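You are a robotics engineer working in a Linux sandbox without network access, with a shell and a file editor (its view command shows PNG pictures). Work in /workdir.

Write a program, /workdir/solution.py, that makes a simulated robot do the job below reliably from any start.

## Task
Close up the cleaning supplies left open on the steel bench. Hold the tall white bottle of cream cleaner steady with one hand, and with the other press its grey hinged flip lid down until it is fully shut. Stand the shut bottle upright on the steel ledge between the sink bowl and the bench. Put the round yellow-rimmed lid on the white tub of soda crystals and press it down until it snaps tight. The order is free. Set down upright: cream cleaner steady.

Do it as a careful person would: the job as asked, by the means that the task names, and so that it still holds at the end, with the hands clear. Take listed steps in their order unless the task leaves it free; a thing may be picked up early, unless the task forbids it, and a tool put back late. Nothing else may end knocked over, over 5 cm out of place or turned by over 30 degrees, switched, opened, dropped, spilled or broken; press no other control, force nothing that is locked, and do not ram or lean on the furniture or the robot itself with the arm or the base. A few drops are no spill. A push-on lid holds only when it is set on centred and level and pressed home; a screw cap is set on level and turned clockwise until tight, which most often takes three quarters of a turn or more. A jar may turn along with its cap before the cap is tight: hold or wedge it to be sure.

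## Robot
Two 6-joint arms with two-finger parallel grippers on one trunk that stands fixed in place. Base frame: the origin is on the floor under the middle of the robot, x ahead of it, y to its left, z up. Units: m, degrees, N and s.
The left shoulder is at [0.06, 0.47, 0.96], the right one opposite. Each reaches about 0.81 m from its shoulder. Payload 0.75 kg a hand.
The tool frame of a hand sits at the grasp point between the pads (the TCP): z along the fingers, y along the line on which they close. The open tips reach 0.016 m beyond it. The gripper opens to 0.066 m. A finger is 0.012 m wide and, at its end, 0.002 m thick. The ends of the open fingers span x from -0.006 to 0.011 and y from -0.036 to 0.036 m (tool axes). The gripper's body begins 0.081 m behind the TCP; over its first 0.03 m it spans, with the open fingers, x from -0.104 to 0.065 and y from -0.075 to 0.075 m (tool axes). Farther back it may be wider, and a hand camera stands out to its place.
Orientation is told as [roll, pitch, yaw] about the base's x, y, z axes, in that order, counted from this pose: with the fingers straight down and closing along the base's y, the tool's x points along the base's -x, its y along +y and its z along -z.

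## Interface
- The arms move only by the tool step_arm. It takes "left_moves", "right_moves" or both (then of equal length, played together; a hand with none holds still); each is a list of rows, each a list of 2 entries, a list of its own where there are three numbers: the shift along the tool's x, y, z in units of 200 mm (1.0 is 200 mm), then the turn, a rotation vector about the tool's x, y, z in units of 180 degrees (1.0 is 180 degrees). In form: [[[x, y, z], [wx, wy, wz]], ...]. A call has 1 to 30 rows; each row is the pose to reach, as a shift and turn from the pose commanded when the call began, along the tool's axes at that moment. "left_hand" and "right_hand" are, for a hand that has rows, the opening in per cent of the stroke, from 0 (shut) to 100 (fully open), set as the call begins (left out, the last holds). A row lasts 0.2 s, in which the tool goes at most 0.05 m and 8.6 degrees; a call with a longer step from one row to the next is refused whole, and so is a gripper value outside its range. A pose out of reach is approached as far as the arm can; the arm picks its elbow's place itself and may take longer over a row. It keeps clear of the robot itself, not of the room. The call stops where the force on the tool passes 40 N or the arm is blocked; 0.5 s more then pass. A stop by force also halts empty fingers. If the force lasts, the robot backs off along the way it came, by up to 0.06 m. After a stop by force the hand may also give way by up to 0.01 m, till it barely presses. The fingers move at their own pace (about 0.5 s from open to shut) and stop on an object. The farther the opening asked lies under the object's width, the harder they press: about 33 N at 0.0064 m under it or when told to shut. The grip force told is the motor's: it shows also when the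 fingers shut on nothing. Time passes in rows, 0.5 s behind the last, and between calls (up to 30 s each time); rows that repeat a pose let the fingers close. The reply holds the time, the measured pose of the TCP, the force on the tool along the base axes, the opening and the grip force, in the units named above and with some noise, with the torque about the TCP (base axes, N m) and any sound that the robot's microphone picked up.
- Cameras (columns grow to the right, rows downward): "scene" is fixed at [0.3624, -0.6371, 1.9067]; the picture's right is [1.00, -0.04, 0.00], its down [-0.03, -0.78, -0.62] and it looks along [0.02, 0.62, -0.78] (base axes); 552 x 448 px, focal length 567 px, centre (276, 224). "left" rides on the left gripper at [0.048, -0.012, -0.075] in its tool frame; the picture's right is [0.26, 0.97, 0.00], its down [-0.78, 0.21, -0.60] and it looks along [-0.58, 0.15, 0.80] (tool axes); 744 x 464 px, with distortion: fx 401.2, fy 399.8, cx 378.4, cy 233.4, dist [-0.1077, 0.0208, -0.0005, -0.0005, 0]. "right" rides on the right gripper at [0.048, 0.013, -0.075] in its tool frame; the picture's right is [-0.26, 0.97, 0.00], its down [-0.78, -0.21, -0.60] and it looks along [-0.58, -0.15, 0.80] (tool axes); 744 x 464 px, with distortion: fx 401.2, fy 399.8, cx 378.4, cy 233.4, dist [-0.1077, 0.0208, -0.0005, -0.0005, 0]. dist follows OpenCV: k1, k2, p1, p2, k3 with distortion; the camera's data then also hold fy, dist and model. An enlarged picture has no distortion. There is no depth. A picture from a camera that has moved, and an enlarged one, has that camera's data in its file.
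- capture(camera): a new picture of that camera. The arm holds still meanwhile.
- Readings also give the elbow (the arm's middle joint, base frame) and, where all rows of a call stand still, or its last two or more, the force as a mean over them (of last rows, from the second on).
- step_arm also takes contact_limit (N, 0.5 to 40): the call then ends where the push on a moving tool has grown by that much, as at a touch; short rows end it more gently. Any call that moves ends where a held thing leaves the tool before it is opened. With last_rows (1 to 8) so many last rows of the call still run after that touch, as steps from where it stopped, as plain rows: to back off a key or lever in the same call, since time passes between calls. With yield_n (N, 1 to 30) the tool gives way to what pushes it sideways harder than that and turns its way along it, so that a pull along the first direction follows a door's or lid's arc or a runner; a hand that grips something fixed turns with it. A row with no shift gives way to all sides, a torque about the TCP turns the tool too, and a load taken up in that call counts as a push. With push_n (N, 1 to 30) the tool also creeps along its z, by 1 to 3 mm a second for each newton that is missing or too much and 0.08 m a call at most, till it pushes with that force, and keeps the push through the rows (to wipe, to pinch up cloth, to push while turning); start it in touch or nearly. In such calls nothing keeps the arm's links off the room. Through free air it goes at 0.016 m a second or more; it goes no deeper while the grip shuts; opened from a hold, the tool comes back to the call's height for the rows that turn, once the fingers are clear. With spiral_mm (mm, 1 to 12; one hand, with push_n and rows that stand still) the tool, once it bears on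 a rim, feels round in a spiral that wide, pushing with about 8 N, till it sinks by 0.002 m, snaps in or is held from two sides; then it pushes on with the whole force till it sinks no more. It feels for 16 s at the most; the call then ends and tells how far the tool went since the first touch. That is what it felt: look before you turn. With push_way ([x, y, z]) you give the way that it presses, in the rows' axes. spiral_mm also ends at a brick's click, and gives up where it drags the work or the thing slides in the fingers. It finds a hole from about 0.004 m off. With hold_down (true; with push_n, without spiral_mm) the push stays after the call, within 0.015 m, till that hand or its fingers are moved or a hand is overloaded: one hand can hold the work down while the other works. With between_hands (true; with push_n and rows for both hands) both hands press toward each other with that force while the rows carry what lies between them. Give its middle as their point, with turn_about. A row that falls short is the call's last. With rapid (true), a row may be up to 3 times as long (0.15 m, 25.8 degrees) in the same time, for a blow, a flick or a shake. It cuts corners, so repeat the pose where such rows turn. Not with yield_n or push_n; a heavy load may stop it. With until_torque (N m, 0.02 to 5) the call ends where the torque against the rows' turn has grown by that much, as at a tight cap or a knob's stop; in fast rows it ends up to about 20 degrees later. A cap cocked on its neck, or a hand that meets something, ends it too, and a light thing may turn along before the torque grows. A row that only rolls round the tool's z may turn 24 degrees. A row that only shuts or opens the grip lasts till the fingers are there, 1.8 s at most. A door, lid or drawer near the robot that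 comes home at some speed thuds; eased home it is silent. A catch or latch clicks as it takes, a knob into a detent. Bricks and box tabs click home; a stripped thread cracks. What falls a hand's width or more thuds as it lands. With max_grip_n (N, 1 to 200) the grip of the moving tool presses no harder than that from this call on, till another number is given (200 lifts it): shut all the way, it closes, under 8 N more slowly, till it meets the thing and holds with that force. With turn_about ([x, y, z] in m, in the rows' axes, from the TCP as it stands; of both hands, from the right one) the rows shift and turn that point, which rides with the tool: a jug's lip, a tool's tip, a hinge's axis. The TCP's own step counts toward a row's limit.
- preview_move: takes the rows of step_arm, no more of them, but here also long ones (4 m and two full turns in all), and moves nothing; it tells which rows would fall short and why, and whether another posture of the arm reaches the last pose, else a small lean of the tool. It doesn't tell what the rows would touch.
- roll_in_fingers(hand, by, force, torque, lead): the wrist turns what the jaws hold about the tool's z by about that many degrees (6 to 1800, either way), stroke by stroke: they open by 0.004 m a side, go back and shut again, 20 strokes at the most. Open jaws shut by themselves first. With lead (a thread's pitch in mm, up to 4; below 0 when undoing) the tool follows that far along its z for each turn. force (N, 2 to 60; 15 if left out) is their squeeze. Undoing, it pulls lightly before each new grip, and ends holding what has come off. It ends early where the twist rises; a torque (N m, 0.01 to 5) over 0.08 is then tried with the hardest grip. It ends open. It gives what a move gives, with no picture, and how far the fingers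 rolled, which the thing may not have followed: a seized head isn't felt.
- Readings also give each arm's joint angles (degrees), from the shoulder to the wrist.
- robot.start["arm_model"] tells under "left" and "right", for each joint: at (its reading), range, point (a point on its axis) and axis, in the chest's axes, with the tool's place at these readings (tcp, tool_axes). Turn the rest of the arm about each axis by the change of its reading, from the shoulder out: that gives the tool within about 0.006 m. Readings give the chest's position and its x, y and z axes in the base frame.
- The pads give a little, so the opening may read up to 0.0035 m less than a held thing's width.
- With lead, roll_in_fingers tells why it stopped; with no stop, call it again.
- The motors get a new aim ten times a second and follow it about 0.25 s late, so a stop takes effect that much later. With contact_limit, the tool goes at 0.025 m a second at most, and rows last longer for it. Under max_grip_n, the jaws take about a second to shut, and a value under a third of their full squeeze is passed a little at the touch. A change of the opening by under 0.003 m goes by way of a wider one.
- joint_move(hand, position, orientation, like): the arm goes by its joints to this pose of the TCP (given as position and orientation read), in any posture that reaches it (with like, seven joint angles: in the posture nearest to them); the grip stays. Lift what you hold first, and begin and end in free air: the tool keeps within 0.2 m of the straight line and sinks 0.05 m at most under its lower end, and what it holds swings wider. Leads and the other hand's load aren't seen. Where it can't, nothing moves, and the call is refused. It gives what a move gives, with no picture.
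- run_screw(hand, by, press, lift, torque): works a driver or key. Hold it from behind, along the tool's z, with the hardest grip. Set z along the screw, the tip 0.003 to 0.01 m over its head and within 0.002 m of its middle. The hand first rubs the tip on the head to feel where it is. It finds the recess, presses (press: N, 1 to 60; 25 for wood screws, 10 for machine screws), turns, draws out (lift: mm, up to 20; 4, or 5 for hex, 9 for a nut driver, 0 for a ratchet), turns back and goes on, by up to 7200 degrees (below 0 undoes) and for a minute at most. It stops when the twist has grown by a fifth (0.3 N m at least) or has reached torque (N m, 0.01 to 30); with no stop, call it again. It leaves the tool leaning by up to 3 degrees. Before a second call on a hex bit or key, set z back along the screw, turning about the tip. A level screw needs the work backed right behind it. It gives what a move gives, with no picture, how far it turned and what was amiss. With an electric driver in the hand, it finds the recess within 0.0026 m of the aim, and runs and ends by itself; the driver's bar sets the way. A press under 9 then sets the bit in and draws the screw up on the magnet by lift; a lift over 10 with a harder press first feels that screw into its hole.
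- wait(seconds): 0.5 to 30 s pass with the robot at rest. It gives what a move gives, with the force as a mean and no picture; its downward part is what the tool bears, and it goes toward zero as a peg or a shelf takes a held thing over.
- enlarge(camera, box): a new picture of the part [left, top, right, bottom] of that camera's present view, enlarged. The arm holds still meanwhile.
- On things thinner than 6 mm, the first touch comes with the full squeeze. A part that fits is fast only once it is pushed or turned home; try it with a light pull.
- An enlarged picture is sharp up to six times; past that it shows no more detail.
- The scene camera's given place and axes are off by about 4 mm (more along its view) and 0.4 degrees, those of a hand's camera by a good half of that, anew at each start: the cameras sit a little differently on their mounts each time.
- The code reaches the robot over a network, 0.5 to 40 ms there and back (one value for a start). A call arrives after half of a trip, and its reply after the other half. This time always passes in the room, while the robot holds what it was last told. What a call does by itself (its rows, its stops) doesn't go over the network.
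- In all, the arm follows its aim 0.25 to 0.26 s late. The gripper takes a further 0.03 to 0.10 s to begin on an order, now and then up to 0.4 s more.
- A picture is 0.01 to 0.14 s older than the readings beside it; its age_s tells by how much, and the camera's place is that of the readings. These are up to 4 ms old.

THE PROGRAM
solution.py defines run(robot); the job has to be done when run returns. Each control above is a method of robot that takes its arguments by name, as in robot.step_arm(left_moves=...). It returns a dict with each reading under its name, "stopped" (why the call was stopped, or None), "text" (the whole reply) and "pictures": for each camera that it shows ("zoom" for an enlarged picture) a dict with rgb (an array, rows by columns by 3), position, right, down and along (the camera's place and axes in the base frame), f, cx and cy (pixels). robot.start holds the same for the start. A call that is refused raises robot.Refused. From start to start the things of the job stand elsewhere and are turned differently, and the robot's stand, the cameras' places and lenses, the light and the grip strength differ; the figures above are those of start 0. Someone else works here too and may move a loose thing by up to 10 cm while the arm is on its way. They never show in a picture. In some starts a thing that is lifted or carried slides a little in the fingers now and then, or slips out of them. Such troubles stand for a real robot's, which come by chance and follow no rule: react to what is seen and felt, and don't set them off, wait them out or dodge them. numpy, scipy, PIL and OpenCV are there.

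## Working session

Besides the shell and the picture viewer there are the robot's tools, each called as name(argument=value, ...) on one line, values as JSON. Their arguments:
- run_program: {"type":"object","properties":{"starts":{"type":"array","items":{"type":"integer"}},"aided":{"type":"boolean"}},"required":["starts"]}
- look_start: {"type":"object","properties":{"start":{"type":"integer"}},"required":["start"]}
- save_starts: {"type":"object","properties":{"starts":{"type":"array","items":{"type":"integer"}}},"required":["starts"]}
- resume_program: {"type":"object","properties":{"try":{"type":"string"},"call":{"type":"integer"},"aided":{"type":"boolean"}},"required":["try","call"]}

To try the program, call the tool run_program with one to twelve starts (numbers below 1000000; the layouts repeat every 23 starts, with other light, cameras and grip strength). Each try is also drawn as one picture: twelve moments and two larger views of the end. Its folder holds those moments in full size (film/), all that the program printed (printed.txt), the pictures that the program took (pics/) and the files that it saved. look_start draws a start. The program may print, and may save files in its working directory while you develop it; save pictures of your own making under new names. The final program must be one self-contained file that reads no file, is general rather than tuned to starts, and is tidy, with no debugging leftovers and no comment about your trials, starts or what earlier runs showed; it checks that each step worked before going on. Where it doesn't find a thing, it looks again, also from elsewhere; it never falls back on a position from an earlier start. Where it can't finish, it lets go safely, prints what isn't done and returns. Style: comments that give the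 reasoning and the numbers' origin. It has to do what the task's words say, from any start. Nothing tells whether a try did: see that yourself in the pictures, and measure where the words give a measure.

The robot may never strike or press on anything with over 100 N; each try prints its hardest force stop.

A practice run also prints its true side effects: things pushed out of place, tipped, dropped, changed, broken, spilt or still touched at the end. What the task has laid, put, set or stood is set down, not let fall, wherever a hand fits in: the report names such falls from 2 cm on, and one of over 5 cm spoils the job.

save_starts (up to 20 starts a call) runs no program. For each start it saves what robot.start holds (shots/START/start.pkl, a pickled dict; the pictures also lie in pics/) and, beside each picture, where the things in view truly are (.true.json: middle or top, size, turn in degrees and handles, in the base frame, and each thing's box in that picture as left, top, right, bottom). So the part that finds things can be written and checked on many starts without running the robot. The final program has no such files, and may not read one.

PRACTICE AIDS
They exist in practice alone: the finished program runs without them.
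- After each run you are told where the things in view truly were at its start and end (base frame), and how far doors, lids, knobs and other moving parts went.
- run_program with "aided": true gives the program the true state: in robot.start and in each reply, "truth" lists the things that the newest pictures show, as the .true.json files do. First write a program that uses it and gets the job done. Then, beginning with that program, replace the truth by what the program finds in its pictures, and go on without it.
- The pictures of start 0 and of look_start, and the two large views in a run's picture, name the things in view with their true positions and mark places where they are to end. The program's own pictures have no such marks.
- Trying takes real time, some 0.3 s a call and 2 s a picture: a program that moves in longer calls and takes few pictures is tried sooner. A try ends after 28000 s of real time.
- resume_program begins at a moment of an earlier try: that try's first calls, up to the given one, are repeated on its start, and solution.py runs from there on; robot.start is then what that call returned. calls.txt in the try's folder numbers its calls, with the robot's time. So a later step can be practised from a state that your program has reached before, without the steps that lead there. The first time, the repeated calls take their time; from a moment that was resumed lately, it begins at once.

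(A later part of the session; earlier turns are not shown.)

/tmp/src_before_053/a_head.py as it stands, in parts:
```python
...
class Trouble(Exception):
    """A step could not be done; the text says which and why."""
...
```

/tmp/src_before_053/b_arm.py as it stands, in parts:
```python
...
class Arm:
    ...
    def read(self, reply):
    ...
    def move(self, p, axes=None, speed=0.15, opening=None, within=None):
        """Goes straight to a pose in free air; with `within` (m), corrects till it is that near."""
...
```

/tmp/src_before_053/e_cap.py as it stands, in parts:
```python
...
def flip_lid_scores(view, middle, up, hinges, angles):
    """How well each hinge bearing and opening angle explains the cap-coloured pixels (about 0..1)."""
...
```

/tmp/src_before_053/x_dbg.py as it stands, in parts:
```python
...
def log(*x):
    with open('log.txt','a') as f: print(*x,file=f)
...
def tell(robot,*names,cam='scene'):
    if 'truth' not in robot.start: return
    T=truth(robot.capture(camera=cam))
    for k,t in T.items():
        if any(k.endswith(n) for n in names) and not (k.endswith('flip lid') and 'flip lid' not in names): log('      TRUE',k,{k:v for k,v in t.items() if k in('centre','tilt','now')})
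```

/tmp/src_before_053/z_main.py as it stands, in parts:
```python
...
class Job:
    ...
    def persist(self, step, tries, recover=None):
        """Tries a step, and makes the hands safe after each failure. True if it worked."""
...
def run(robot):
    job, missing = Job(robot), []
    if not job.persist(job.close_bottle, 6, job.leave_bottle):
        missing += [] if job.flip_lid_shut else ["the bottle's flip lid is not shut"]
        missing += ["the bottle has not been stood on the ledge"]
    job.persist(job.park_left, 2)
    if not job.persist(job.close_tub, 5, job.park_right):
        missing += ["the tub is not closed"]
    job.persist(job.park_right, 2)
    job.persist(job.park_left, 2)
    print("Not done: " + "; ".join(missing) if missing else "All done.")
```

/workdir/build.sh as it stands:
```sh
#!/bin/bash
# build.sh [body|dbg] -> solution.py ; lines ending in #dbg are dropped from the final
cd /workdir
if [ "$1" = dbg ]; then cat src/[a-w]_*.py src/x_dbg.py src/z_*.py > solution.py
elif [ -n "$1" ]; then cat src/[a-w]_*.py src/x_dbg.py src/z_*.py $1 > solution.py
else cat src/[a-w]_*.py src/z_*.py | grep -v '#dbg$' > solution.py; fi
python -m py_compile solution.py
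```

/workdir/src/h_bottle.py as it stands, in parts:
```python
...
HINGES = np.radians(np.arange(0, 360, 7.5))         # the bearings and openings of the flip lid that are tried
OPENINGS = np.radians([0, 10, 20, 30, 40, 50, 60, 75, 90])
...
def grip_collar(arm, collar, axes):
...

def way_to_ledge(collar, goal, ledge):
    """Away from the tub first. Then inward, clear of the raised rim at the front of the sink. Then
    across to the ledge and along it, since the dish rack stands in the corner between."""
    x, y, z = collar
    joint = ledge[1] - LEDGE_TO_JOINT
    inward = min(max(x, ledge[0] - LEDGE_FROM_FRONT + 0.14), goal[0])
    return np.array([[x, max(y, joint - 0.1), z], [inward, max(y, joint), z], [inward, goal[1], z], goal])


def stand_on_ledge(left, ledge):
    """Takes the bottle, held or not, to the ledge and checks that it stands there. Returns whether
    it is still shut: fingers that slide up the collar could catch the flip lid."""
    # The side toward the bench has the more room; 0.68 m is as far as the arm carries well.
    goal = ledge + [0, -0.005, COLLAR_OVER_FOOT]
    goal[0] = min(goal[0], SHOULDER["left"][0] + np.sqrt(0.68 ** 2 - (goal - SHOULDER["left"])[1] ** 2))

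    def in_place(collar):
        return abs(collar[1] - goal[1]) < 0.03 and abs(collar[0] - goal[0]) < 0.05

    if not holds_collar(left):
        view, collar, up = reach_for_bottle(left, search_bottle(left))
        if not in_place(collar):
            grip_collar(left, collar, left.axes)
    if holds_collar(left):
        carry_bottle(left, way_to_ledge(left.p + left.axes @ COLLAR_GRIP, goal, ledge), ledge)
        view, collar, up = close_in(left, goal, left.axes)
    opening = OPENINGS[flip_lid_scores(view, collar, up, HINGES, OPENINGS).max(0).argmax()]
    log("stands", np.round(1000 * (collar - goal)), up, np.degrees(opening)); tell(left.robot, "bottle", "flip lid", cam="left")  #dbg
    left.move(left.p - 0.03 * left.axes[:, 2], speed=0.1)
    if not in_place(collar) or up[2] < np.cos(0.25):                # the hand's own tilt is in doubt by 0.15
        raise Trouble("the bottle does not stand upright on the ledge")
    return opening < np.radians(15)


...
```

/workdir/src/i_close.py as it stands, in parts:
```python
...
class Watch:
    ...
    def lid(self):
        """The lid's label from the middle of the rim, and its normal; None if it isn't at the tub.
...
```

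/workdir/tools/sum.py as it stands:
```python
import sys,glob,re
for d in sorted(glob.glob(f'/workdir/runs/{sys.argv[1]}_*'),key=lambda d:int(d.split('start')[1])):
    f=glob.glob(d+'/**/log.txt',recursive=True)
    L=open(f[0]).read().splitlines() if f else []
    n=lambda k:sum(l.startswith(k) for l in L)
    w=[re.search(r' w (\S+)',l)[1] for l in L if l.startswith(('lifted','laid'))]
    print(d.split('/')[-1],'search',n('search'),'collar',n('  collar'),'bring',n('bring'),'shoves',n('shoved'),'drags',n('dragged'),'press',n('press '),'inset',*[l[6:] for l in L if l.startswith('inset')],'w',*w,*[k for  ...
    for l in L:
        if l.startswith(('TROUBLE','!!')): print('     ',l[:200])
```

```bash
cd /workdir && python tools/sum.py 055; for s in 97 53 52; do echo == $s; grep -v "spot\|match\|sight\|watch\|  lid" runs/055_start$s/log.txt | cut -c1-170 | head -120; done
```

```text
055_start51 search 1 collar 9 bring 0 shoves 2 drags 0 press 2 inset 131 19 w 0.0056 0.0053 click snap
055_start52 search 2 collar 16 bring 0 shoves 2 drags 0 press 1 inset 133 17 w 0.0051 0.0041 click snap
      !! ['stopped in row 1 (left hand): the held thing left the tool; the commanded pose is now the measured one']
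      TROUBLE close_bottle: Trouble('the bottle slipped out of the fingers')
055_start53 search 2 collar 18 bring 1 shoves 2 drags 0 press 1 inset 134 20 w 0.0056 0.0057 click snap
      !! ['stopped in row 5 (left hand): the held thing left the tool; the commanded pose is now the measured one']
      TROUBLE close_bottle: Trouble('the bottle slipped out of the fingers')
055_start59 search 1 collar 14 bring 1 shoves 2 drags 0 press 1 inset 130 19 w 0.0058 0.0058 click snap
055_start63 search 1 collar 9 bring 0 shoves 2 drags 0 press 1 inset 135 21 w 0.0056 0.0057 click snap
055_start84 search 1 collar 14 bring 1 shoves 2 drags 0 press 1 inset 135 20 w 0.0047 0.0047 click snap
055_start95 search 1 collar 14 bring 1 shoves 2 drags 0 press 2 inset 130 19 w 0.0054 0.0053 click snap
055_start97 search 5 collar 48 bring 2 shoves 2 drags 0 press 2 inset 131 21 w 0.0035 0.0037 click snap
      !! ['stopped in row 1 (left hand): the held thing left the tool; the commanded pose is now the measured one']
      TROUBLE close_bottle: Trouble('the bottle slipped out of the fingers')
      TROUBLE close_bottle: Trouble('the flip lid has come open again')
      !! ['stopped in row 5 (left hand): the held thing left the tool; the commanded pose is now the measured one']
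      TROUBLE close_bottle: Trouble('the bottle slipped out of the fingers')
      TROUBLE close_bottle: Trouble('the flip lid has come open again')
== 97
edges [0.33] [0.5006]
ledge [0.685 0.308 0.88 ]
search -52 [0.4113 0.0681 1.1581]
  collar left [0.3971 0.0659 1.1541] in tool [-28.7 -13.4 157.1]
  collar right [0.3949 0.0613 1.172 ] in tool [-48.5  -0.3 148.6]
  collar right [0.3986 0.0604 1.1688] in tool [ 3.8 -3.3 62. ]
  collar right [0.3928 0.0569 1.1699] in tool [  8.2 -12.2  56.7]
  collar right [0.4001 0.0596 1.1695] in tool [ 4.3  5.2 63.8]
  collar left [0.3886 0.0586 1.1567] in tool [ -2.6 -11.7  60.5]
  collar left [0.3876 0.0595 1.1544] in tool [  2.  -23.2  59.9]
hinge 52.0 open 50.0 1.36 dip 20.0
  collar left [0.3877 0.056  1.1593] in tool [-2.1 -2.  22. ]
grip left [0.3842 0.0613 1.1632] c-p [-2. -2.  7.] F [-1.  5.  0.] w 0.0329 q [-52.  -4. 100.  -1.  14.   2.]  
swept right [0.391  0.046  1.2085] c-p [-7. -8. 26.] F [12. 16.  8.] w 0.0 q [57. 13. 69.  1. 27. -2.]  heard: click
pressed right [0.3894 0.0442 1.2082] c-p [-5. -6. 19.] F [10. 15. 10.] w 0.0 q [57. 13. 71.  2. 25. -2.]  heard: click 1.1
carry left [0.3837 0.0606 1.1789] c-p [-6.  8. 40.] F [  1.  -4. -15.] w 0.0307 q [-52.  -5.  98.  -0.  17.   2.]   16
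carry left [0.3847 0.0805 1.1803] c-p [-6.  9. 32.] F [ 10. -15.   0.] w 0.0308 q [-50.  -7. 101.   0.  17.   2.]   17
carry left [0.381  0.1039 1.1943] c-p [-3.  6. 16.] F [  8. -11.   6.] w 0.0268 q [-49. -12. 104.  -0.  16.   2.]   31
!! ['stopped in row 1 (left hand): the held thing left the tool; the commanded pose is now the measured one']
TROUBLE close_bottle: Trouble('the bottle slipped out of the fingers')
search -52 [0.3922 0.0841 1.1583]
  collar left [0.3832 0.0805 1.1573] in tool [-34.5  -8.5 160.6]
  collar left [0.3736 0.0711 1.1591] in tool [  1.8 -10.4  60.7]
  collar left [0.3751 0.074  1.157 ] in tool [  2.6 -21.7  60.7]
  collar left [0.3744 0.0702 1.1609] in tool [-4.5 -1.3 62.1]
  collar left [0.374  0.0698 1.1611] in tool [-0.7 -0.5 20.9]
grip left [0.3729 0.0751 1.1664] c-p [-0. -2.  7.] F [-3.  8. -0.] w 0.0319 q [-53.  -8. 104.  16.  15. -16.]  
carry left [0.3734 0.0741 1.1812] c-p [-6.  8. 38.] F [  2.  -3. -16.] w 0.031 q [-53.  -8. 101.  13.  18. -13.]   15
carry left [0.3738 0.1008 1.1828] c-p [-6.  9. 30.] F [ 10. -14.   2.] w 0.031 q [-50. -12. 105.   2.  17.  -1.]   16
carry left [0.3917 0.1217 1.1828] c-p [-6.  8. 28.] F [ 11. -13.  -2.] w 0.031 q [-46. -12. 105.  -2.  17.   3.]   16
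carry left [0.4103 0.1421 1.1807] c-p [-7.  7. 30.] F [ 13. -10.  -2.] w 0.031 q [-43. -13. 106.   0.  17.   1.]   14
carry left [0.4281 0.1612 1.185 ] c-p [ 1.  1. 19.] F [-12.   7. -13.] w 0.031 q [-40. -13. 105.  -0.  17.   1.]   19
carry left [0.4472 0.1813 1.1832] c-p [ 0.  1. 18.] F [-13.   6. -13.] w 0.031 q [-37. -12. 105.  -1.  17.   2.]   17
carry left [0.4654 0.2003 1.1821] c-p [ 1.  2. 19.] F [-12.   7. -12.] w 0.031 q [-34. -11. 104.   0.  17.   1.]   16
carry left [0.4665 0.2264 1.1839] c-p [-9.  6. 28.] F [15. -8.  1.] w 0.031 q [-31. -14. 106.  -1.  17.   2.]   17
carry left [0.4655 0.2522 1.1825] c-p [-8.  6. 26.] F [15. -7. -1.] w 0.031 q [-28. -16. 109.   1.  17.   0.]   16
carry left [0.4653 0.279  1.1824] c-p [-8.  5. 25.] F [15. -7. -1.] w 0.031 q [-25. -19. 111.   1.  18.   1.]   16
carry left [0.465  0.3059 1.1833] c-p [-8.  4. 23.] F [15. -6.  0.] w 0.031 q [-22. -21. 113.   1.  18.   1.]   17
carry left [0.4913 0.3051 1.1835] c-p [ 1.  1. 19.] F [-13.   4. -11.] w 0.031 q [-21. -16. 109.  -0.  17.   1.]   17
carry left [0.5196 0.3039 1.1838] c-p [ 0.  2. 17.] F [-13.   5. -14.] w 0.031 q [-20. -11. 104.  -0.  17.   1.]   17
carry left [0.5457 0.305  1.1813] c-p [ 0.  1. 20.] F [-15.   3. -14.] w 0.031 q [-19.  -6.  99.   0.  17.   1.]   15
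carry left [0.5734 0.3045 1.1831] c-p [-1.  1. 19.] F [-15.   6. -15.] w 0.031 q [-18.  -2.  94.   1.  18.   0.]   17
carry left [0.5998 0.3039 1.1823] c-p [-1.  2. 20.] F [-16.   6. -14.] w 0.031 q [-17.   3.  88.   1.  19.  -0.]   16
carry left [0.6273 0.3049 1.1812] c-p [-2.  2. 22.] F [-18.   6. -15.] w 0.031 q [-16.   9.  81.  -1.  20.   2.]   15
carry left [0.6529 0.3041 1.1817] c-p [-1.  2. 23.] F [-22.   6. -16.] w 0.031 q [-16.  14.  74.   0.  23.   0.]   15
carry left [0.6808 0.305  1.1821] c-p [-3.  2. 24.] F [-23.   5. -17.] w 0.031 q [-15.  20.  65.  -1.  26.   1.]   16
down left [0.6794 0.3068 1.1592] c-p [-10.   2.  32.] F [22. -6.  6.] w 0.031 q [-15.  18.  72.   0.  19.   1.]   1.1464000000000003
  collar left [0.6797 0.2771 1.1482] in tool [  5.4 -26.8  63.2]
  collar left [0.6797 0.2754 1.1499] in tool [ -2.1 -14.1  60. ]
stands [ -5. -27.  -6.] [-0.0369 -0.1363  0.99  ] 59.99999999999999
TROUBLE close_bottle: Trouble('the flip lid has come open again')
search -52 [0.6744 0.2941 1.1971]
  collar left [0.6773 0.2877 1.1236] in tool [-11.3  -3.1 185.6]
tub 0.9 (array([ 0.4067, -0.0904,  1.0046]), array([-0.0014, -0.0041,  1.    ]))
bring to [0.4273 0.0377 1.1236] tub [ 0.4067 -0.0904  1.0046]
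  collar left [0.6813 0.2859 1.1504] in tool [-33.2  -1.1 170.2]
  collar left [0.6806 0.2774 1.1506] in tool [ 0.4 -9.1 61.9]
  collar left [0.6797 0.2787 1.1483] in tool [  4.2 -18.1  62.3]
  collar left [0.6809 0.276  1.1513] in tool [-1.3 -2.4 20.8]
grip left [0.6757 0.2784 1.1552] c-p [-1. -2. 10.] F [-17.   8.  -1.] w 0.0325 q [-18.  20.  70.   3.  21.  -2.]  
carry left [0.6763 0.2781 1.1708] c-p [-3.  0. 26.] F [-22.   6. -16.] w 0.0307 q [-18.  20.  67.   3.  23.  -1.]   16
carry left [0.65   0.2796 1.1664] c-p [-14.   3.  47.] F [25. -8.  1.] w 0.0307 q [-18.  15.  75.   1.  21.   1.]   11
carry left [0.621  0.2813 1.1706] c-p [-14.   3.  42.] F [22. -8.  2.] w 0.0307 q [-19.   9.  83.  -1.  19.   2.]   15
carry left [0.5915 0.2823 1.1712] c-p [-13.   3.  39.] F [20. -7.  0.] w 0.0307 q [-19.   3.  90.  -0.  17.   2.]   16
carry left [0.5624 0.2832 1.1712] c-p [-11.   3.  36.] F [19. -6.  0.] w 0.0307 q [-21.  -2.  96.   1.  16.   1.]   16
carry left [0.5348 0.2859 1.1718] c-p [-10.   2.  33.] F [17. -7.  0.] w 0.0307 q [-21.  -7. 102.   1.  15.   1.]   17
carry left [0.5073 0.286  1.1709] c-p [-11.   3.  29.] F [17. -7. -2.] w 0.0307 q [-22. -12. 107.   1.  15.   1.]   16
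carry left [0.4786 0.2876 1.1723] c-p [-9.  3. 25.] F [15. -7. -3.] w 0.0307 q [-23. -17. 111.  -1.  16.   2.]   17
carry left [0.4502 0.2884 1.1733] c-p [-8.  3. 21.] F [15. -5. -2.] w 0.0307 q [-25. -22. 115.  -0.  17.   2.]   18
carry left [0.423  0.2899 1.1719] c-p [-8.  3. 20.] F [13. -7. -1.] w 0.0307 q [-26. -27. 119.   0.  18.   1.]   17
carry left [0.4229 0.2631 1.1752] c-p [-0. -2. 17.] F [ -9.   8. -12.] w 0.0307 q [-30. -24. 117.   1.  17.   1.]   20
carry left [0.4236 0.2351 1.1738] c-p [-1. -2. 17.] F [-11.   7. -12.] w 0.0307 q [-33. -21. 115.  -1.  16.   3.]   19
carry left [0.4223 0.2062 1.1724] c-p [ 0. -1. 18.] F [-11.   6. -11.] w 0.0307 q [-36. -18. 113.  -0.  16.   2.]   17
carry left [0.4234 0.1797 1.1714] c-p [-0. -1. 18.] F [ -9.  10. -11.] w 0.0307 q [-39. -15. 110.   0.  16.   2.]   16
carry left [0.4237 0.1527 1.1711] c-p [-0. -2. 19.] F [ -9.  11. -11.] w 0.0307 q [-41. -12. 107.   0.  16.   1.]   16
carry left [0.423  0.1242 1.1706] c-p [ 0. -1. 20.] F [ -9.  11. -11.] w 0.0307 q [-44.  -8. 103.   2.  16.  -0.]   15
carry left [0.4239 0.0964 1.1708] c-p [-1. -0. 19.] F [-11.  10. -13.] w 0.0307 q [-46.  -5.  99.  -0.  16.   2.]   16
carry left [0.4244 0.0689 1.1713] c-p [-1. -0. 20.] F [ -9.  13. -14.] w 0.0307 q [-48.  -1.  95.   1.  16.   0.]   16
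carry left [0.4252 0.0416 1.1705] c-p [-2. -0. 21.] F [-10.  14. -15.] w 0.0307 q [-50.   3.  90.  -0.  17.   2.]   15
down left [0.425 0.04  1.165] c-p [-2.  2. -2.] F [10. -9. 14.] w 0.0306 q [-50.   3.  93.  -0.  12.   1.]   1.1512000000000002
  collar left [0.4122 0.0293 1.1524] in tool [-31.8 -16.4 162.2]
  collar right [0.4158 0.0264 1.1709] in tool [-48.4  -6.3 148.8]
  collar right [0.4169 0.027  1.1696] in tool [-1.4  5.5 58.5]
  collar right [0.4154 0.0268 1.1675] in tool [  2.2 -13.1  58.4]
  collar left [0.4066 0.0207 1.1581] in tool [-6.5 -9.9 61.3]
  collar left [0.4059 0.0234 1.1571] in tool [ -1.6 -19.   60.3]
hinge 60.0 open 50.0 1.3 dip 28.0
  collar left [0.4065 0.02   1.1594] in tool [-1.7 -1.3 20.6]
grip left [0.4022 0.0261 1.1638] c-p [-5.  4. 27.] F [ 1.  0. -2.] w 0.0328 q [-53.   3.  92.   3.  15.  -2.]  
swept right [0.4088 0.0152 1.2106] c-p [ -7. -13.  30.] F [13. 17. 11.] w 0.0 q [54. 13. 64.  1. 40. -1.]  heard: click
pressed right [0.4069 0.0138 1.2102] c-p [-7. -9. 22.] F [11. 13. 12.] w 0.0 q [54. 13. 66.  1. 38. -1.]  heard: click 2.1
carry left [0.4026 0.0259 1.1808] c-p [-8.  8. 43.] F [  2.   0. -15.] w 0.0307 q [-53.   3.  89.   3.  18.  -1.]   17
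carry left [0.4033 0.0503 1.1797] c-p [-7. 10. 34.] F [ 13. -15.  -4.] w 0.0306 q [-51.  -1.  93.  -1.  17.   2.]   16
carry left [0.4017 0.0749 1.1804] c-p [-7. 10. 32.] F [ 12. -15.  -1.] w 0.0306 q [-49.  -5.  97.  -0.  17.   3.]   17
carry left [0.4016 0.1017 1.1801] c-p [-7.  9. 30.] F [ 12. -12.  -5.] w 0.0307 q [-47.  -8. 102.   0.  16.   1.]   16
carry left [0.4171 0.1269 1.1775] c-p [-7.  8. 30.] F [ 12. -13.  -0.] w 0.0309 q [-44. -10. 103.  -0.  17.   2.]   14
carry left [0.433  0.1516 1.1792] c-p [-7.  7. 30.] F [ 12. -12.   0.] w 0.0309 q [-40. -11. 104.  -2.  17.   3.]   15
carry left [0.4486 0.1746 1.1785] c-p [-7.  7. 30.] F [ 13. -11.   0.] w 0.0309 q [-37. -11. 105.   0.  16.   1.]   15
carry left [0.4665 0.2009 1.1819] c-p [-8.  6. 36.] F [  1.  -2. -15.] w 0.0309 q [-33. -11. 104.  -1.  16.   2.]   18
carry left [0.4655 0.2266 1.1809] c-p [-8.  5. 27.] F [ 14. -10.  -1.] w 0.0309 q [-31. -14. 107.  -0.  17.   1.]   17
carry left [0.4653 0.2521 1.1816] c-p [-8.  5. 24.] F [ 15. -10.  -1.] w 0.0309 q [-28. -16. 109.  -1.  17.   3.]   18
carry left [0.4658 0.2782 1.1802] c-p [-9.  5. 24.] F [15. -7. -2.] w 0.0309 q [-25. -18. 111.  -0.  17.   2.]   16
carry left [0.4648 0.3044 1.1804] c-p [-8.  4. 23.] F [14. -8. -2.] w 0.0309 q [-22. -21. 113.  -0.  17.   1.]   17
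carry left [0.4904 0.3043 1.1821] c-p [ 1.  1. 18.] F [-14.   4. -11.] w 0.0309 q [-21. -16. 109.  -1.  17.   2.]   18
carry left [0.519  0.3043 1.1824] c-p [ 0.  1. 17.] F [-14.   6. -14.] w 0.0309 q [-20. -11. 104.  -1.  17.   3.]   19
carry left [0.5456 0.3045 1.1789] c-p [ 0.  1. 18.] F [-14.   4. -14.] w 0.0309 q [-19.  -6. 100.   0.  17.   2.]   15
carry left [0.5732 0.3042 1.1785] c-p [-1.  1. 20.] F [-16.   5. -14.] w 0.0309 q [-18.  -1.  94.   0.  17.   1.]   15
carry left [0.5995 0.304  1.1801] c-p [-1.  2. 20.] F [-18.   4. -13.] w 0.0305 q [-17.   3.  88.   0.  19.   1.]   16
carry left [0.6265 0.3046 1.1788] c-p [-1.  1. 22.] F [-18.   4. -14.] w 0.0305 q [-16.   8.  82.   0.  20.   1.]   15
!! ['stopped in row 5 (left hand): the held thing left the tool; the commanded pose is now the measured one']
carry left [0.6491 0.3031 1.1839] c-p [0. 1. 1.] F [-5.  2.  2.] w 0.0266 q [-16.  13.  75.  -1.  22.   2.] stopped in row 5 (left hand): the held thing left the tool; th
TROUBLE close_bottle: Trouble('the bottle slipped out of the fingers')
search -52 [0.6331 0.2964 1.1928]
  collar left [0.6404 0.2903 1.1501] in tool [-35.1  -3.7 173.1]
  collar left [0.6383 0.2787 1.1507] in tool [-1.  -9.8 60.9]
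  collar left [0.6369 0.2799 1.1491] in tool [  3.  -21.6  60.1]
stands [-47. -24.  -5.] [-0.0466 -0.1249  0.9911] 75.0
TROUBLE close_bottle: Trouble('the flip lid has come open again')
search -52 [0.6415 0.2959 1.1918]
  collar left [0.6349 0.288  1.122 ] in tool [ -8.  -10.3 181.1]
== 53
edges [0.34] [0.4447]
ledge [0.695  0.1948 0.88  ]
search -52 [0.4887 0.0484 1.159 ]
  collar left [0.4831 0.0355 1.1508] in tool [-33.2 -13.3 172. ]
tub 0.82 (array([ 0.512 , -0.1594,  0.9918]), array([-0.0133, -0.0073,  0.9999]))
bring to [0.4531 0.0155 1.1508] tub [ 0.512  -0.1594  0.9918]
  collar left [0.4838 0.0379 1.1568] in tool [-35.3   2.5 161.4]
  collar left [0.481  0.0329 1.157 ] in tool [ 1.7 -8.5 61.7]
  collar left [0.4806 0.0323 1.1563] in tool [ -0.5 -16.   62.7]
  collar left [0.4809 0.0313 1.158 ] in tool [-1.3  0.5 21.4]
grip left [0.479  0.0367 1.1617] c-p [-1. -1.  8.] F [-11.  13.  -0.] w 0.0324 q [-46.  11.  81.   0.  18.   0.]  
carry left [0.4803 0.0371 1.1782] c-p [-9.  9. 48.] F [  1.  -2. -14.] w 0.0313 q [-46.  11.  78.   0.  21.   0.]   16
carry left [0.4663 0.0266 1.1728] c-p [-12.  10.  45.] F [ 12. -14.  -4.] w 0.0313 q [-47.  11.  79.  -1.  22.   2.]   11
carry left [0.4503 0.0172 1.1771] c-p [-11.  11.  45.] F [ 16. -20.   1.] w 0.0313 q [-49.  10.  80.   1.  20.   1.]   15
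down left [0.4499 0.0157 1.1619] c-p [-1.  2.  4.] F [ 4. -8. 10.] w 0.0315 q [-49.  10.  84.   2.  15.  -0.]   1.1497000000000002
  collar left [0.4552 0.016  1.1543] in tool [-30.6  -0.4 167. ]
  collar right [0.4568 0.0173 1.1643] in tool [-43.9  -1.6 160.1]
  collar right [0.4549 0.0197 1.1631] in tool [ 2.3  2.9 61.6]
  collar right [0.4537 0.019  1.1628] in tool [ 4.  -7.8 61.3]
  collar left [0.4511 0.0113 1.1562] in tool [-1.2 -6.3 61.2]
  collar left [0.4508 0.0112 1.1557] in tool [ -0.4 -18.7  61.5]
hinge -165.0 open 50.0 1.37 dip 24.0
  collar left [0.4516 0.0106 1.1573] in tool [ 1.6  0.7 21.4]
grip left [0.4478 0.015  1.1605] c-p [-1. -1.  9.] F [-12.  11.   0.] w 0.033 q [-49.  10.  83. -10.  17.  12.]  
swept right [0.4514 0.0106 1.203 ] c-p [ 1. -0.  9.] F [-14. -14.  -9.] w 0.0 q [50. 16. 63.  3. 34. -3.]  heard: click
pressed right [0.45   0.0093 1.2028] c-p [-6. -5. 20.] F [14. 15. 11.] w 0.0 q [50. 15. 66.  3. 32. -3.]  heard: click 1.0
carry left [0.448  0.0136 1.1754] c-p [-9. 10. 51.] F [  3.  -4. -16.] w 0.0314 q [-48.  10.  80. -10.  20.  12.]   15
!! ['stopped in row 5 (left hand): the held thing left the tool; the commanded pose is now the measured one']
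carry left [0.4541 0.0405 1.1942] c-p [ 0. -0.  1.] F [-0.  0.  4.] w 0.0269 q [-48.   6.  83.   1.  19.   1.] stopped in row 5 (left hand): the held thing left the tool;
TROUBLE close_bottle: Trouble('the bottle slipped out of the fingers')
search -52 [0.466  0.0362 1.1561]
  collar left [0.4576 0.0291 1.1559] in tool [-33.3 -10.7 162.8]
  collar left [0.4548 0.0237 1.1577] in tool [ 0.  -7.3 61.7]
  collar left [0.4541 0.0241 1.1565] in tool [  1.1 -17.5  61.4]
  collar left [0.4544 0.0231 1.1584] in tool [ 0.1 -1.3 21.1]
grip left [0.4517 0.0279 1.1629] c-p [-2. -2.  6.] F [-8. 13.  0.] w 0.031 q [-49.   9.  84.   9.  17.  -7.]  
carry left [0.4511 0.0264 1.1818] c-p [-9. 10. 45.] F [ -1.  -0. -15.] w 0.031 q [-49.   9.  81.   7.  21.  -5.]   19
carry left [0.4614 0.047  1.1778] c-p [-9. 11. 44.] F [ 16. -18.  -1.] w 0.031 q [-46.   7.  84.  -1.  19.   3.]   15
carry left [0.4683 0.067  1.1803] c-p [-9. 11. 41.] F [ 16. -16.  -2.] w 0.031 q [-45.   5.  86.  -0.  19.   2.]   17
carry left [0.4769 0.0877 1.1803] c-p [-10.  10.  39.] F [ 15. -15.  -1.] w 0.031 q [-43.   4.  88.  -0.  19.   2.]   17
carry left [0.4757 0.114  1.1782] c-p [-9. 10. 38.] F [ 16. -13.  -1.] w 0.031 q [-41.   0.  92.  -0.  18.   2.]   15
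carry left [0.4758 0.1402 1.1799] c-p [-9.  9. 35.] F [ 13. -10.  -4.] w 0.031 q [-38.  -3.  96.   0.  17.   2.]   17
carry left [0.476  0.1663 1.1803] c-p [-9.  9. 33.] F [ 16. -12.  -1.] w 0.031 q [-36.  -6.  99.   0.  17.   2.]   17
carry left [0.4761 0.1928 1.1787] c-p [-9.  8. 32.] F [ 15. -12.   0.] w 0.031 q [-34.  -9. 102.   0.  17.   2.]   16
carry left [0.5043 0.1924 1.1792] c-p [-0.  2. 18.] F [-16.   8. -14.] w 0.031 q [-32.  -4.  97.  -1.  17.   2.]   16
carry left [0.5318 0.1929 1.1787] c-p [ 0.  1. 19.] F [-12.   7. -10.] w 0.0308 q [-30.   0.  92.  -1.  18.   3.]   16
carry left [0.5613 0.1924 1.1787] c-p [-0.  1. 20.] F [-18.   8. -13.] w 0.0308 q [-29.   5.  86.   0.  19.   2.]   16
carry left [0.5894 0.1916 1.1782] c-p [-1.  2. 22.] F [-19.   8. -14.] w 0.0308 q [-28.  10.  80.   0.  20.   1.]   15
carry left [0.6185 0.1915 1.1782] c-p [-2.  2. 23.] F [-20.   9. -15.] w 0.0308 q [-26.  15.  72.  -1.  23.   2.]   15
carry left [0.6468 0.192  1.1783] c-p [-2.  3. 24.] F [-22.   9. -16.] w 0.0308 q [-25.  21.  63.   1.  26.   1.]   15
carry left [0.6754 0.1917 1.1787] c-p [-3.  3. 25.] F [-26.  11. -18.] w 0.0308 q [-24.  28.  53.   1.  30.   1.]   16
down left [0.6724 0.1953 1.1626] c-p [-8.  5. 32.] F [ 24. -11.   7.] w 0.0308 q [-24.  25.  61.   2.  22.  -0.]   1.1429
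  collar left [0.6794 0.1866 1.15  ] in tool [ 4.9 -4.7 63.3]
  collar left [0.6779 0.1874 1.149 ] in tool [  9.5 -16.   62.6]
stands [-1. -3. -5.] [-0.0248 -0.0527  0.9983] 0.0
tub 0.96 (array([ 0.5117, -0.1585,  0.9926]), array([-0.0111, -0.0062,  0.9999]))
edges [0.332] [0.5274]
inset 134
shoved right [ 0.4182 -0.3314  0.9075] c-p [-1. -2. 16.] F [16.  5. -2.] w 0.0398 q [ 24.   4. 117.  -9.  46.  30.]  heard: click [-111.   -0.   -0.]
edges [0.332] [0.3344]
inset 20
at rim right [ 0.3093 -0.3059  0.9001] c-p [-0. -2. 11.] F [  1.  12. -10.] w 0.0356 q [ 73.  15. 142. -77.  77.  69.]  heard: click [ 0.8  0.6 -0.8]
pinched right [ 0.3098 -0.3056  0.9021] c-p [-1. -3.  9.] F [ 1.  6. -5.] w 0.0115 q [ 73.  15. 142. -77.  77.  70.]  heard: click
lifted right [ 0.3774 -0.3375  1.0559] c-p [-2. -4. 18.] F [ -1.  -0. -10.] w 0.0056 q [ 58.  -3. 138. -95.  85.  47.]  heard: click
  gap 41.3 miss [ 2.8 -6.6  0. ] bite 22.7
  gap 24.7 miss [-0.  2.  0.] bite 22.5
  gap 10.9 miss [ 0.1 -0.2  0. ] bite 22.5
laid right [ 0.4306 -0.1436  1.014 ] c-p [-1. -5.  5.] F [0. 2. 8.] w 0.0057 q [  64.   22.  111. -105.   75.   47.]  heard: click
opened right [ 0.4305 -0.1441  1.0092] c-p [-1. -5.  9.] F [1. 2. 5.] w 0.0655 q [  64.   22.  111. -105.   75.   47.]  heard: click
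shoved right [ 0.45   -0.1527  1.0001] c-p [ 4. -4. 14.] F [-9. -6. -1.] w 0.0296 q [ 48.  17.  84. -26.  64.  64.]  heard: click [36. -5. -0.]
press right [ 0.5164 -0.1652  1.0167] c-p [-6. -1. -7.] F [ 6.  1. 20.] w 0.0001 q [33. 15. 85.  1. 43. -1.]  heard: clickheard: snap
== 52
edges [0.276] [0.4284]
ledge [0.631 0.196 0.88 ]
search -52 [ 0.4133 -0.0163  1.1629]
  collar left [ 0.4171 -0.0094  1.1645] in tool [-39.    7.3 155.1]
  collar right [ 0.4215 -0.0215  1.1601] in tool [-36.2 -11.2 154.8]
  collar right [ 0.413  -0.0319  1.1661] in tool [ 1.7  0.1 44.8]
  collar right [ 0.4203 -0.0207  1.1612] in tool [ 3.4 -8.2 63.1]
  collar right [ 0.4208 -0.0205  1.1651] in tool [-1.7 12.6 58.6]
  collar right [ 0.4128 -0.0262  1.1617] in tool [  4.7 -14.2  51.6]
  collar right [ 0.4213 -0.0205  1.1663] in tool [-5.6 19.8 57.2]
  collar left [ 0.4194 -0.0073  1.1644] in tool [ 2.4  0.6 60.6]
  collar left [ 0.4202 -0.0083  1.1645] in tool [ 0.8 -8.7 60.9]
hinge -97.0 open 50.0 1.94 dip 28.0
  collar left [ 0.4204 -0.0079  1.164 ] in tool [ 1.4 -0.2 21.6]
grip left [ 0.4177 -0.0035  1.1671] c-p [ 2.  0. 11.] F [-10.  12.   0.] w 0.0334 q [-53.   9.  83.  -3.  17.   3.]  
swept right [ 0.4155 -0.0245  1.2077] c-p [-1.  1.  8.] F [-6. -9. -4.] w 0.0 q [51.  7. 73.  2. 38. -2.]  
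pressed right [ 0.4124 -0.0255  1.2041] c-p [-5. -5. 16.] F [11. 14. 10.] w 0.0 q [51.  6. 75.  2. 36. -2.]  heard: click -1.2
carry left [ 0.4201 -0.0027  1.1805] c-p [-8. 10. 49.] F [  3.  -2. -14.] w 0.033 q [-53.   9.  80.  -1.  20.   1.]   13
carry left [0.4166 0.0234 1.1994] c-p [-5.  7. 23.] F [ 12. -13.   4.] w 0.0274 q [-51.   4.  85.  -1.  19.   0.]   32
!! ['stopped in row 1 (left hand): the held thing left the tool; the commanded pose is now the measured one']
TROUBLE close_bottle: Trouble('the bottle slipped out of the fingers')
search -52 [0.4179 0.0032 1.1638]
  collar left [0.4249 0.0046 1.1641] in tool [-43.5   8.3 161.6]
  collar left [0.4273 0.0076 1.164 ] in tool [ 1.4  4.1 59.5]
  collar left [0.4268 0.0078 1.1645] in tool [ 2.5 -7.4 58.4]
  collar left [0.4277 0.0076 1.1641] in tool [ 2.1 -0.3 20.8]
grip left [0.4241 0.0102 1.1684] c-p [-1.  0. 10.] F [-3.  3.  1.] w 0.0316 q [-51.   8.  85.  -6.  17.   7.]  
carry left [0.4246 0.0106 1.1794] c-p [-9.  8. 47.] F [  2.  -1. -15.] w 0.0316 q [-51.   8.  83.  -5.  20.   6.]   11
carry left [0.4228 0.0089 1.1834] c-p [-7. 10. 46.] F [  0.  -1. -14.] w 0.0316 q [-51.   8.  82.  -7.  20.   7.]   15
carry left [0.4263 0.0362 1.1807] c-p [-8. 11. 41.] F [ 14. -16.  -1.] w 0.0316 q [-50.   4.  88.  -2.  18.   2.]   12
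carry left [0.4256 0.0626 1.1846] c-p [-9. 10. 37.] F [ 13. -15.   0.] w 0.0316 q [-48.  -0.  92.   0.  18.   0.]   16
carry left [0.4229 0.0885 1.1842] c-p [-7. 10. 35.] F [ 14. -14.   0.] w 0.0316 q [-46.  -4.  96.  -1.  17.   1.]   16
carry left [0.4237 0.1163 1.1841] c-p [-8.  8. 33.] F [ 12. -14.   0.] w 0.0316 q [-44.  -8. 100.  -1.  17.   1.]   16
carry left [0.4221 0.1417 1.183 ] c-p [-7.  9. 31.] F [ 12. -12.  -1.] w 0.0316 q [-42. -11. 104.   1.  17.  -1.]   15
carry left [0.4235 0.1681 1.1862] c-p [-8.  8. 28.] F [ 13. -10.  -1.] w 0.0316 q [-40. -14. 107.  -1.  17.   1.]   18
carry left [0.4219 0.1932 1.185 ] c-p [-7.  8. 25.] F [ 14. -10.  -2.] w 0.0316 q [-38. -17. 109.   1.  18.  -1.]   17
carry left [0.4513 0.1952 1.189 ] c-p [ 1.  1. 19.] F [-11.   9. -11.] w 0.0316 q [-35. -13. 105.  -1.  17.   1.]   21
carry left [0.4808 0.1938 1.1858] c-p [ 0.  1. 20.] F [-12.   8. -11.] w 0.0316 q [-33.  -8. 101.  -1.  17.   1.]   17
carry left [0.51   0.1939 1.1869] c-p [ 0.  1. 18.] F [-14.   9. -13.] w 0.0316 q [-31.  -4.  96.  -1.  17.   1.]   18
carry left [0.5389 0.193  1.1847] c-p [ 0.  2. 20.] F [-14.   8. -14.] w 0.0317 q [-30.   1.  90.   1.  18.  -1.]   16
carry left [0.5692 0.1941 1.1836] c-p [-1.  1. 22.] F [-15.   9. -14.] w 0.0317 q [-29.   6.  84.   1.  19.  -1.]   15
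carry left [0.5969 0.1938 1.184 ] c-p [-1.  1. 22.] F [-12.   7.  -7.] w 0.0317 q [-27.  11.  77.  -0.  22.   0.]   16
carry left [0.6271 0.1932 1.1847] c-p [-2.  2. 23.] F [-21.   9. -15.] w 0.031 q [-26.  17.  69.  -0.  24.   0.]   16
down left [0.6281 0.1933 1.1601] c-p [-3.  1.  3.] F [12. -6. 12.] w 0.0309 q [-26.  16.  75.  -1.  16.   1.]   1.1484
  collar left [0.6309 0.1948 1.1549] in tool [ 0.8  1.8 57.8]
  collar left [0.6312 0.1946 1.1551] in tool [ 3.6 -8.1 60.2]
stands [ 0.  4. -0.] [0.0099 0.022  0.9997] 0.0
tub 0.9 (array([ 0.3909, -0.1375,  1.0005]), array([0.0033, 0.0053, 1.    ]))
edges [0.28] [0.4947]
inset 133
shoved right [ 0.3665 -0.3384  0.9059] c-p [-1. -1. 10.] F [ 7.  2. -3.] w 0.0396 q [ 25.  -6. 130.  -4.  40.  28.]  heard: click [-110.   -0.   -0.]
edges [0.264] [0.3689]
inset 17
at rim right [ 0.2567 -0.3403  0.8958] c-p [-0. -3.  5.] F [-1.  9. -7.] w 0.0355 q [ 82.  12. 148. -64.  79.  75.]  heard: click [ 0.4  1.1 -0.4]
pinched right [ 0.2576 -0.3406  0.8966] c-p [-1. -3.  4.] F [-2.  9.  0.] w 0.0125 q [ 82.  11. 148. -65.  79.  75.]  heard: click
lifted right [ 0.3222 -0.3777  1.0525] c-p [-1. -4. 10.] F [  0.   1. -10.] w 0.0051 q [ 65. -11. 146. -86.  93.  47.]  heard: click
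  gap 48.7 miss [-14.7  26.7   0. ] bite 27.0
  gap 45.6 miss [ 0.6 -2.1  0. ] bite 30.0
  gap 11.6 miss [-0.2  0.7  0. ] bite 30.0
laid right [ 0.326  -0.1493  1.0037] c-p [-0. -3. -1.] F [-1. -3. 10.] w 0.0041 q [ 79.  19. 117. -90.  89.  49.]  heard: click
opened right [ 0.3261 -0.1494  0.997 ] c-p [-1. -3.  6.] F [-2. -2.  3.] w 0.066 q [ 79.  20. 117. -89.  88.  48.]  heard: click
shoved right [ 0.3301 -0.144   0.9942] c-p [ 4. -1.  9.] F [-11. -12.  -2.] w 0.0298 q [ 63.   6. 100. -30.  67.  84.]  heard: click [42. -8. -0.]
press right [ 0.3991 -0.1475  1.018 ] c-p [-3. -0. -9.] F [ 3.  0. 23.] w 0.0001 q [41. 11. 86.  6. 68. -5.]  heard: clickheard: snap
```

```bash
cd /workdir && python - <<'E'
def sub(f,a,b):
    s=open(f).read(); assert s.count(a)==1,(f,a,s.count(a)); open(f,'w').write(s.replace(a,b))
f='src/h_bottle.py'
sub(f,'''        if not in_place(collar):
            grip_collar(left, collar, left.axes)
''','''        if not in_place(collar) and looks_shut(view, collar, up):
            grip_collar(left, collar, left.axes)
''')
sub(f,'''    opening = OPENINGS[flip_lid_scores(view, collar, up, HINGES, OPENINGS).max(0).argmax()]
    log("stands", np.round(1000 * (collar - goal)), up, np.degrees(opening)); tell(left.robot, "bottle", "flip lid", cam="left")  #dbg
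    left.move(left.p - 0.03 * left.axes[:, 2], speed=0.1)
    if not in_place(collar) or up[2] < np.cos(0.25):                # the hand's own tilt is in doubt by 0.15
        raise Trouble("the bottle does not stand upright on the ledge")
    return opening < np.radians(15)
''','''    log("stands", np.round(1000 * (collar - goal)), up, looks_shut(view, collar, up)); tell(left.robot, "bottle", "flip lid", cam="left")  #dbg
    left.move(left.p - 0.03 * left.axes[:, 2], speed=0.1)
    if not looks_shut(view, collar, up):
        return False
    if not in_place(collar) or up[2] < np.cos(0.25):                # the hand's own tilt is in doubt by 0.15
        raise Trouble("the bottle does not stand upright on the ledge")
    return True
''')
sub(f,'''def way_to_ledge(''','''def looks_shut(view, collar, up):
    return OPENINGS[flip_lid_scores(view, collar, up, HINGES, OPENINGS).max(0).argmax()] < np.radians(15)


def way_to_ledge(''')
sub(f,'''    """Takes the bottle, held or not, to the ledge and checks that it stands there. Returns whether
    it is still shut: fingers that slide up the collar could catch the flip lid."""''','''    """Takes the bottle, held or not, to the ledge and checks that it stands there. Returns False
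    if it is found open again: fingers that slip off the collar can catch the flip lid's tab."""''')
sub('src/z_main.py','job.persist(job.close_bottle, 6,','job.persist(job.close_bottle, 10,')
E
./build.sh dbg
```

```text
(no output)
```

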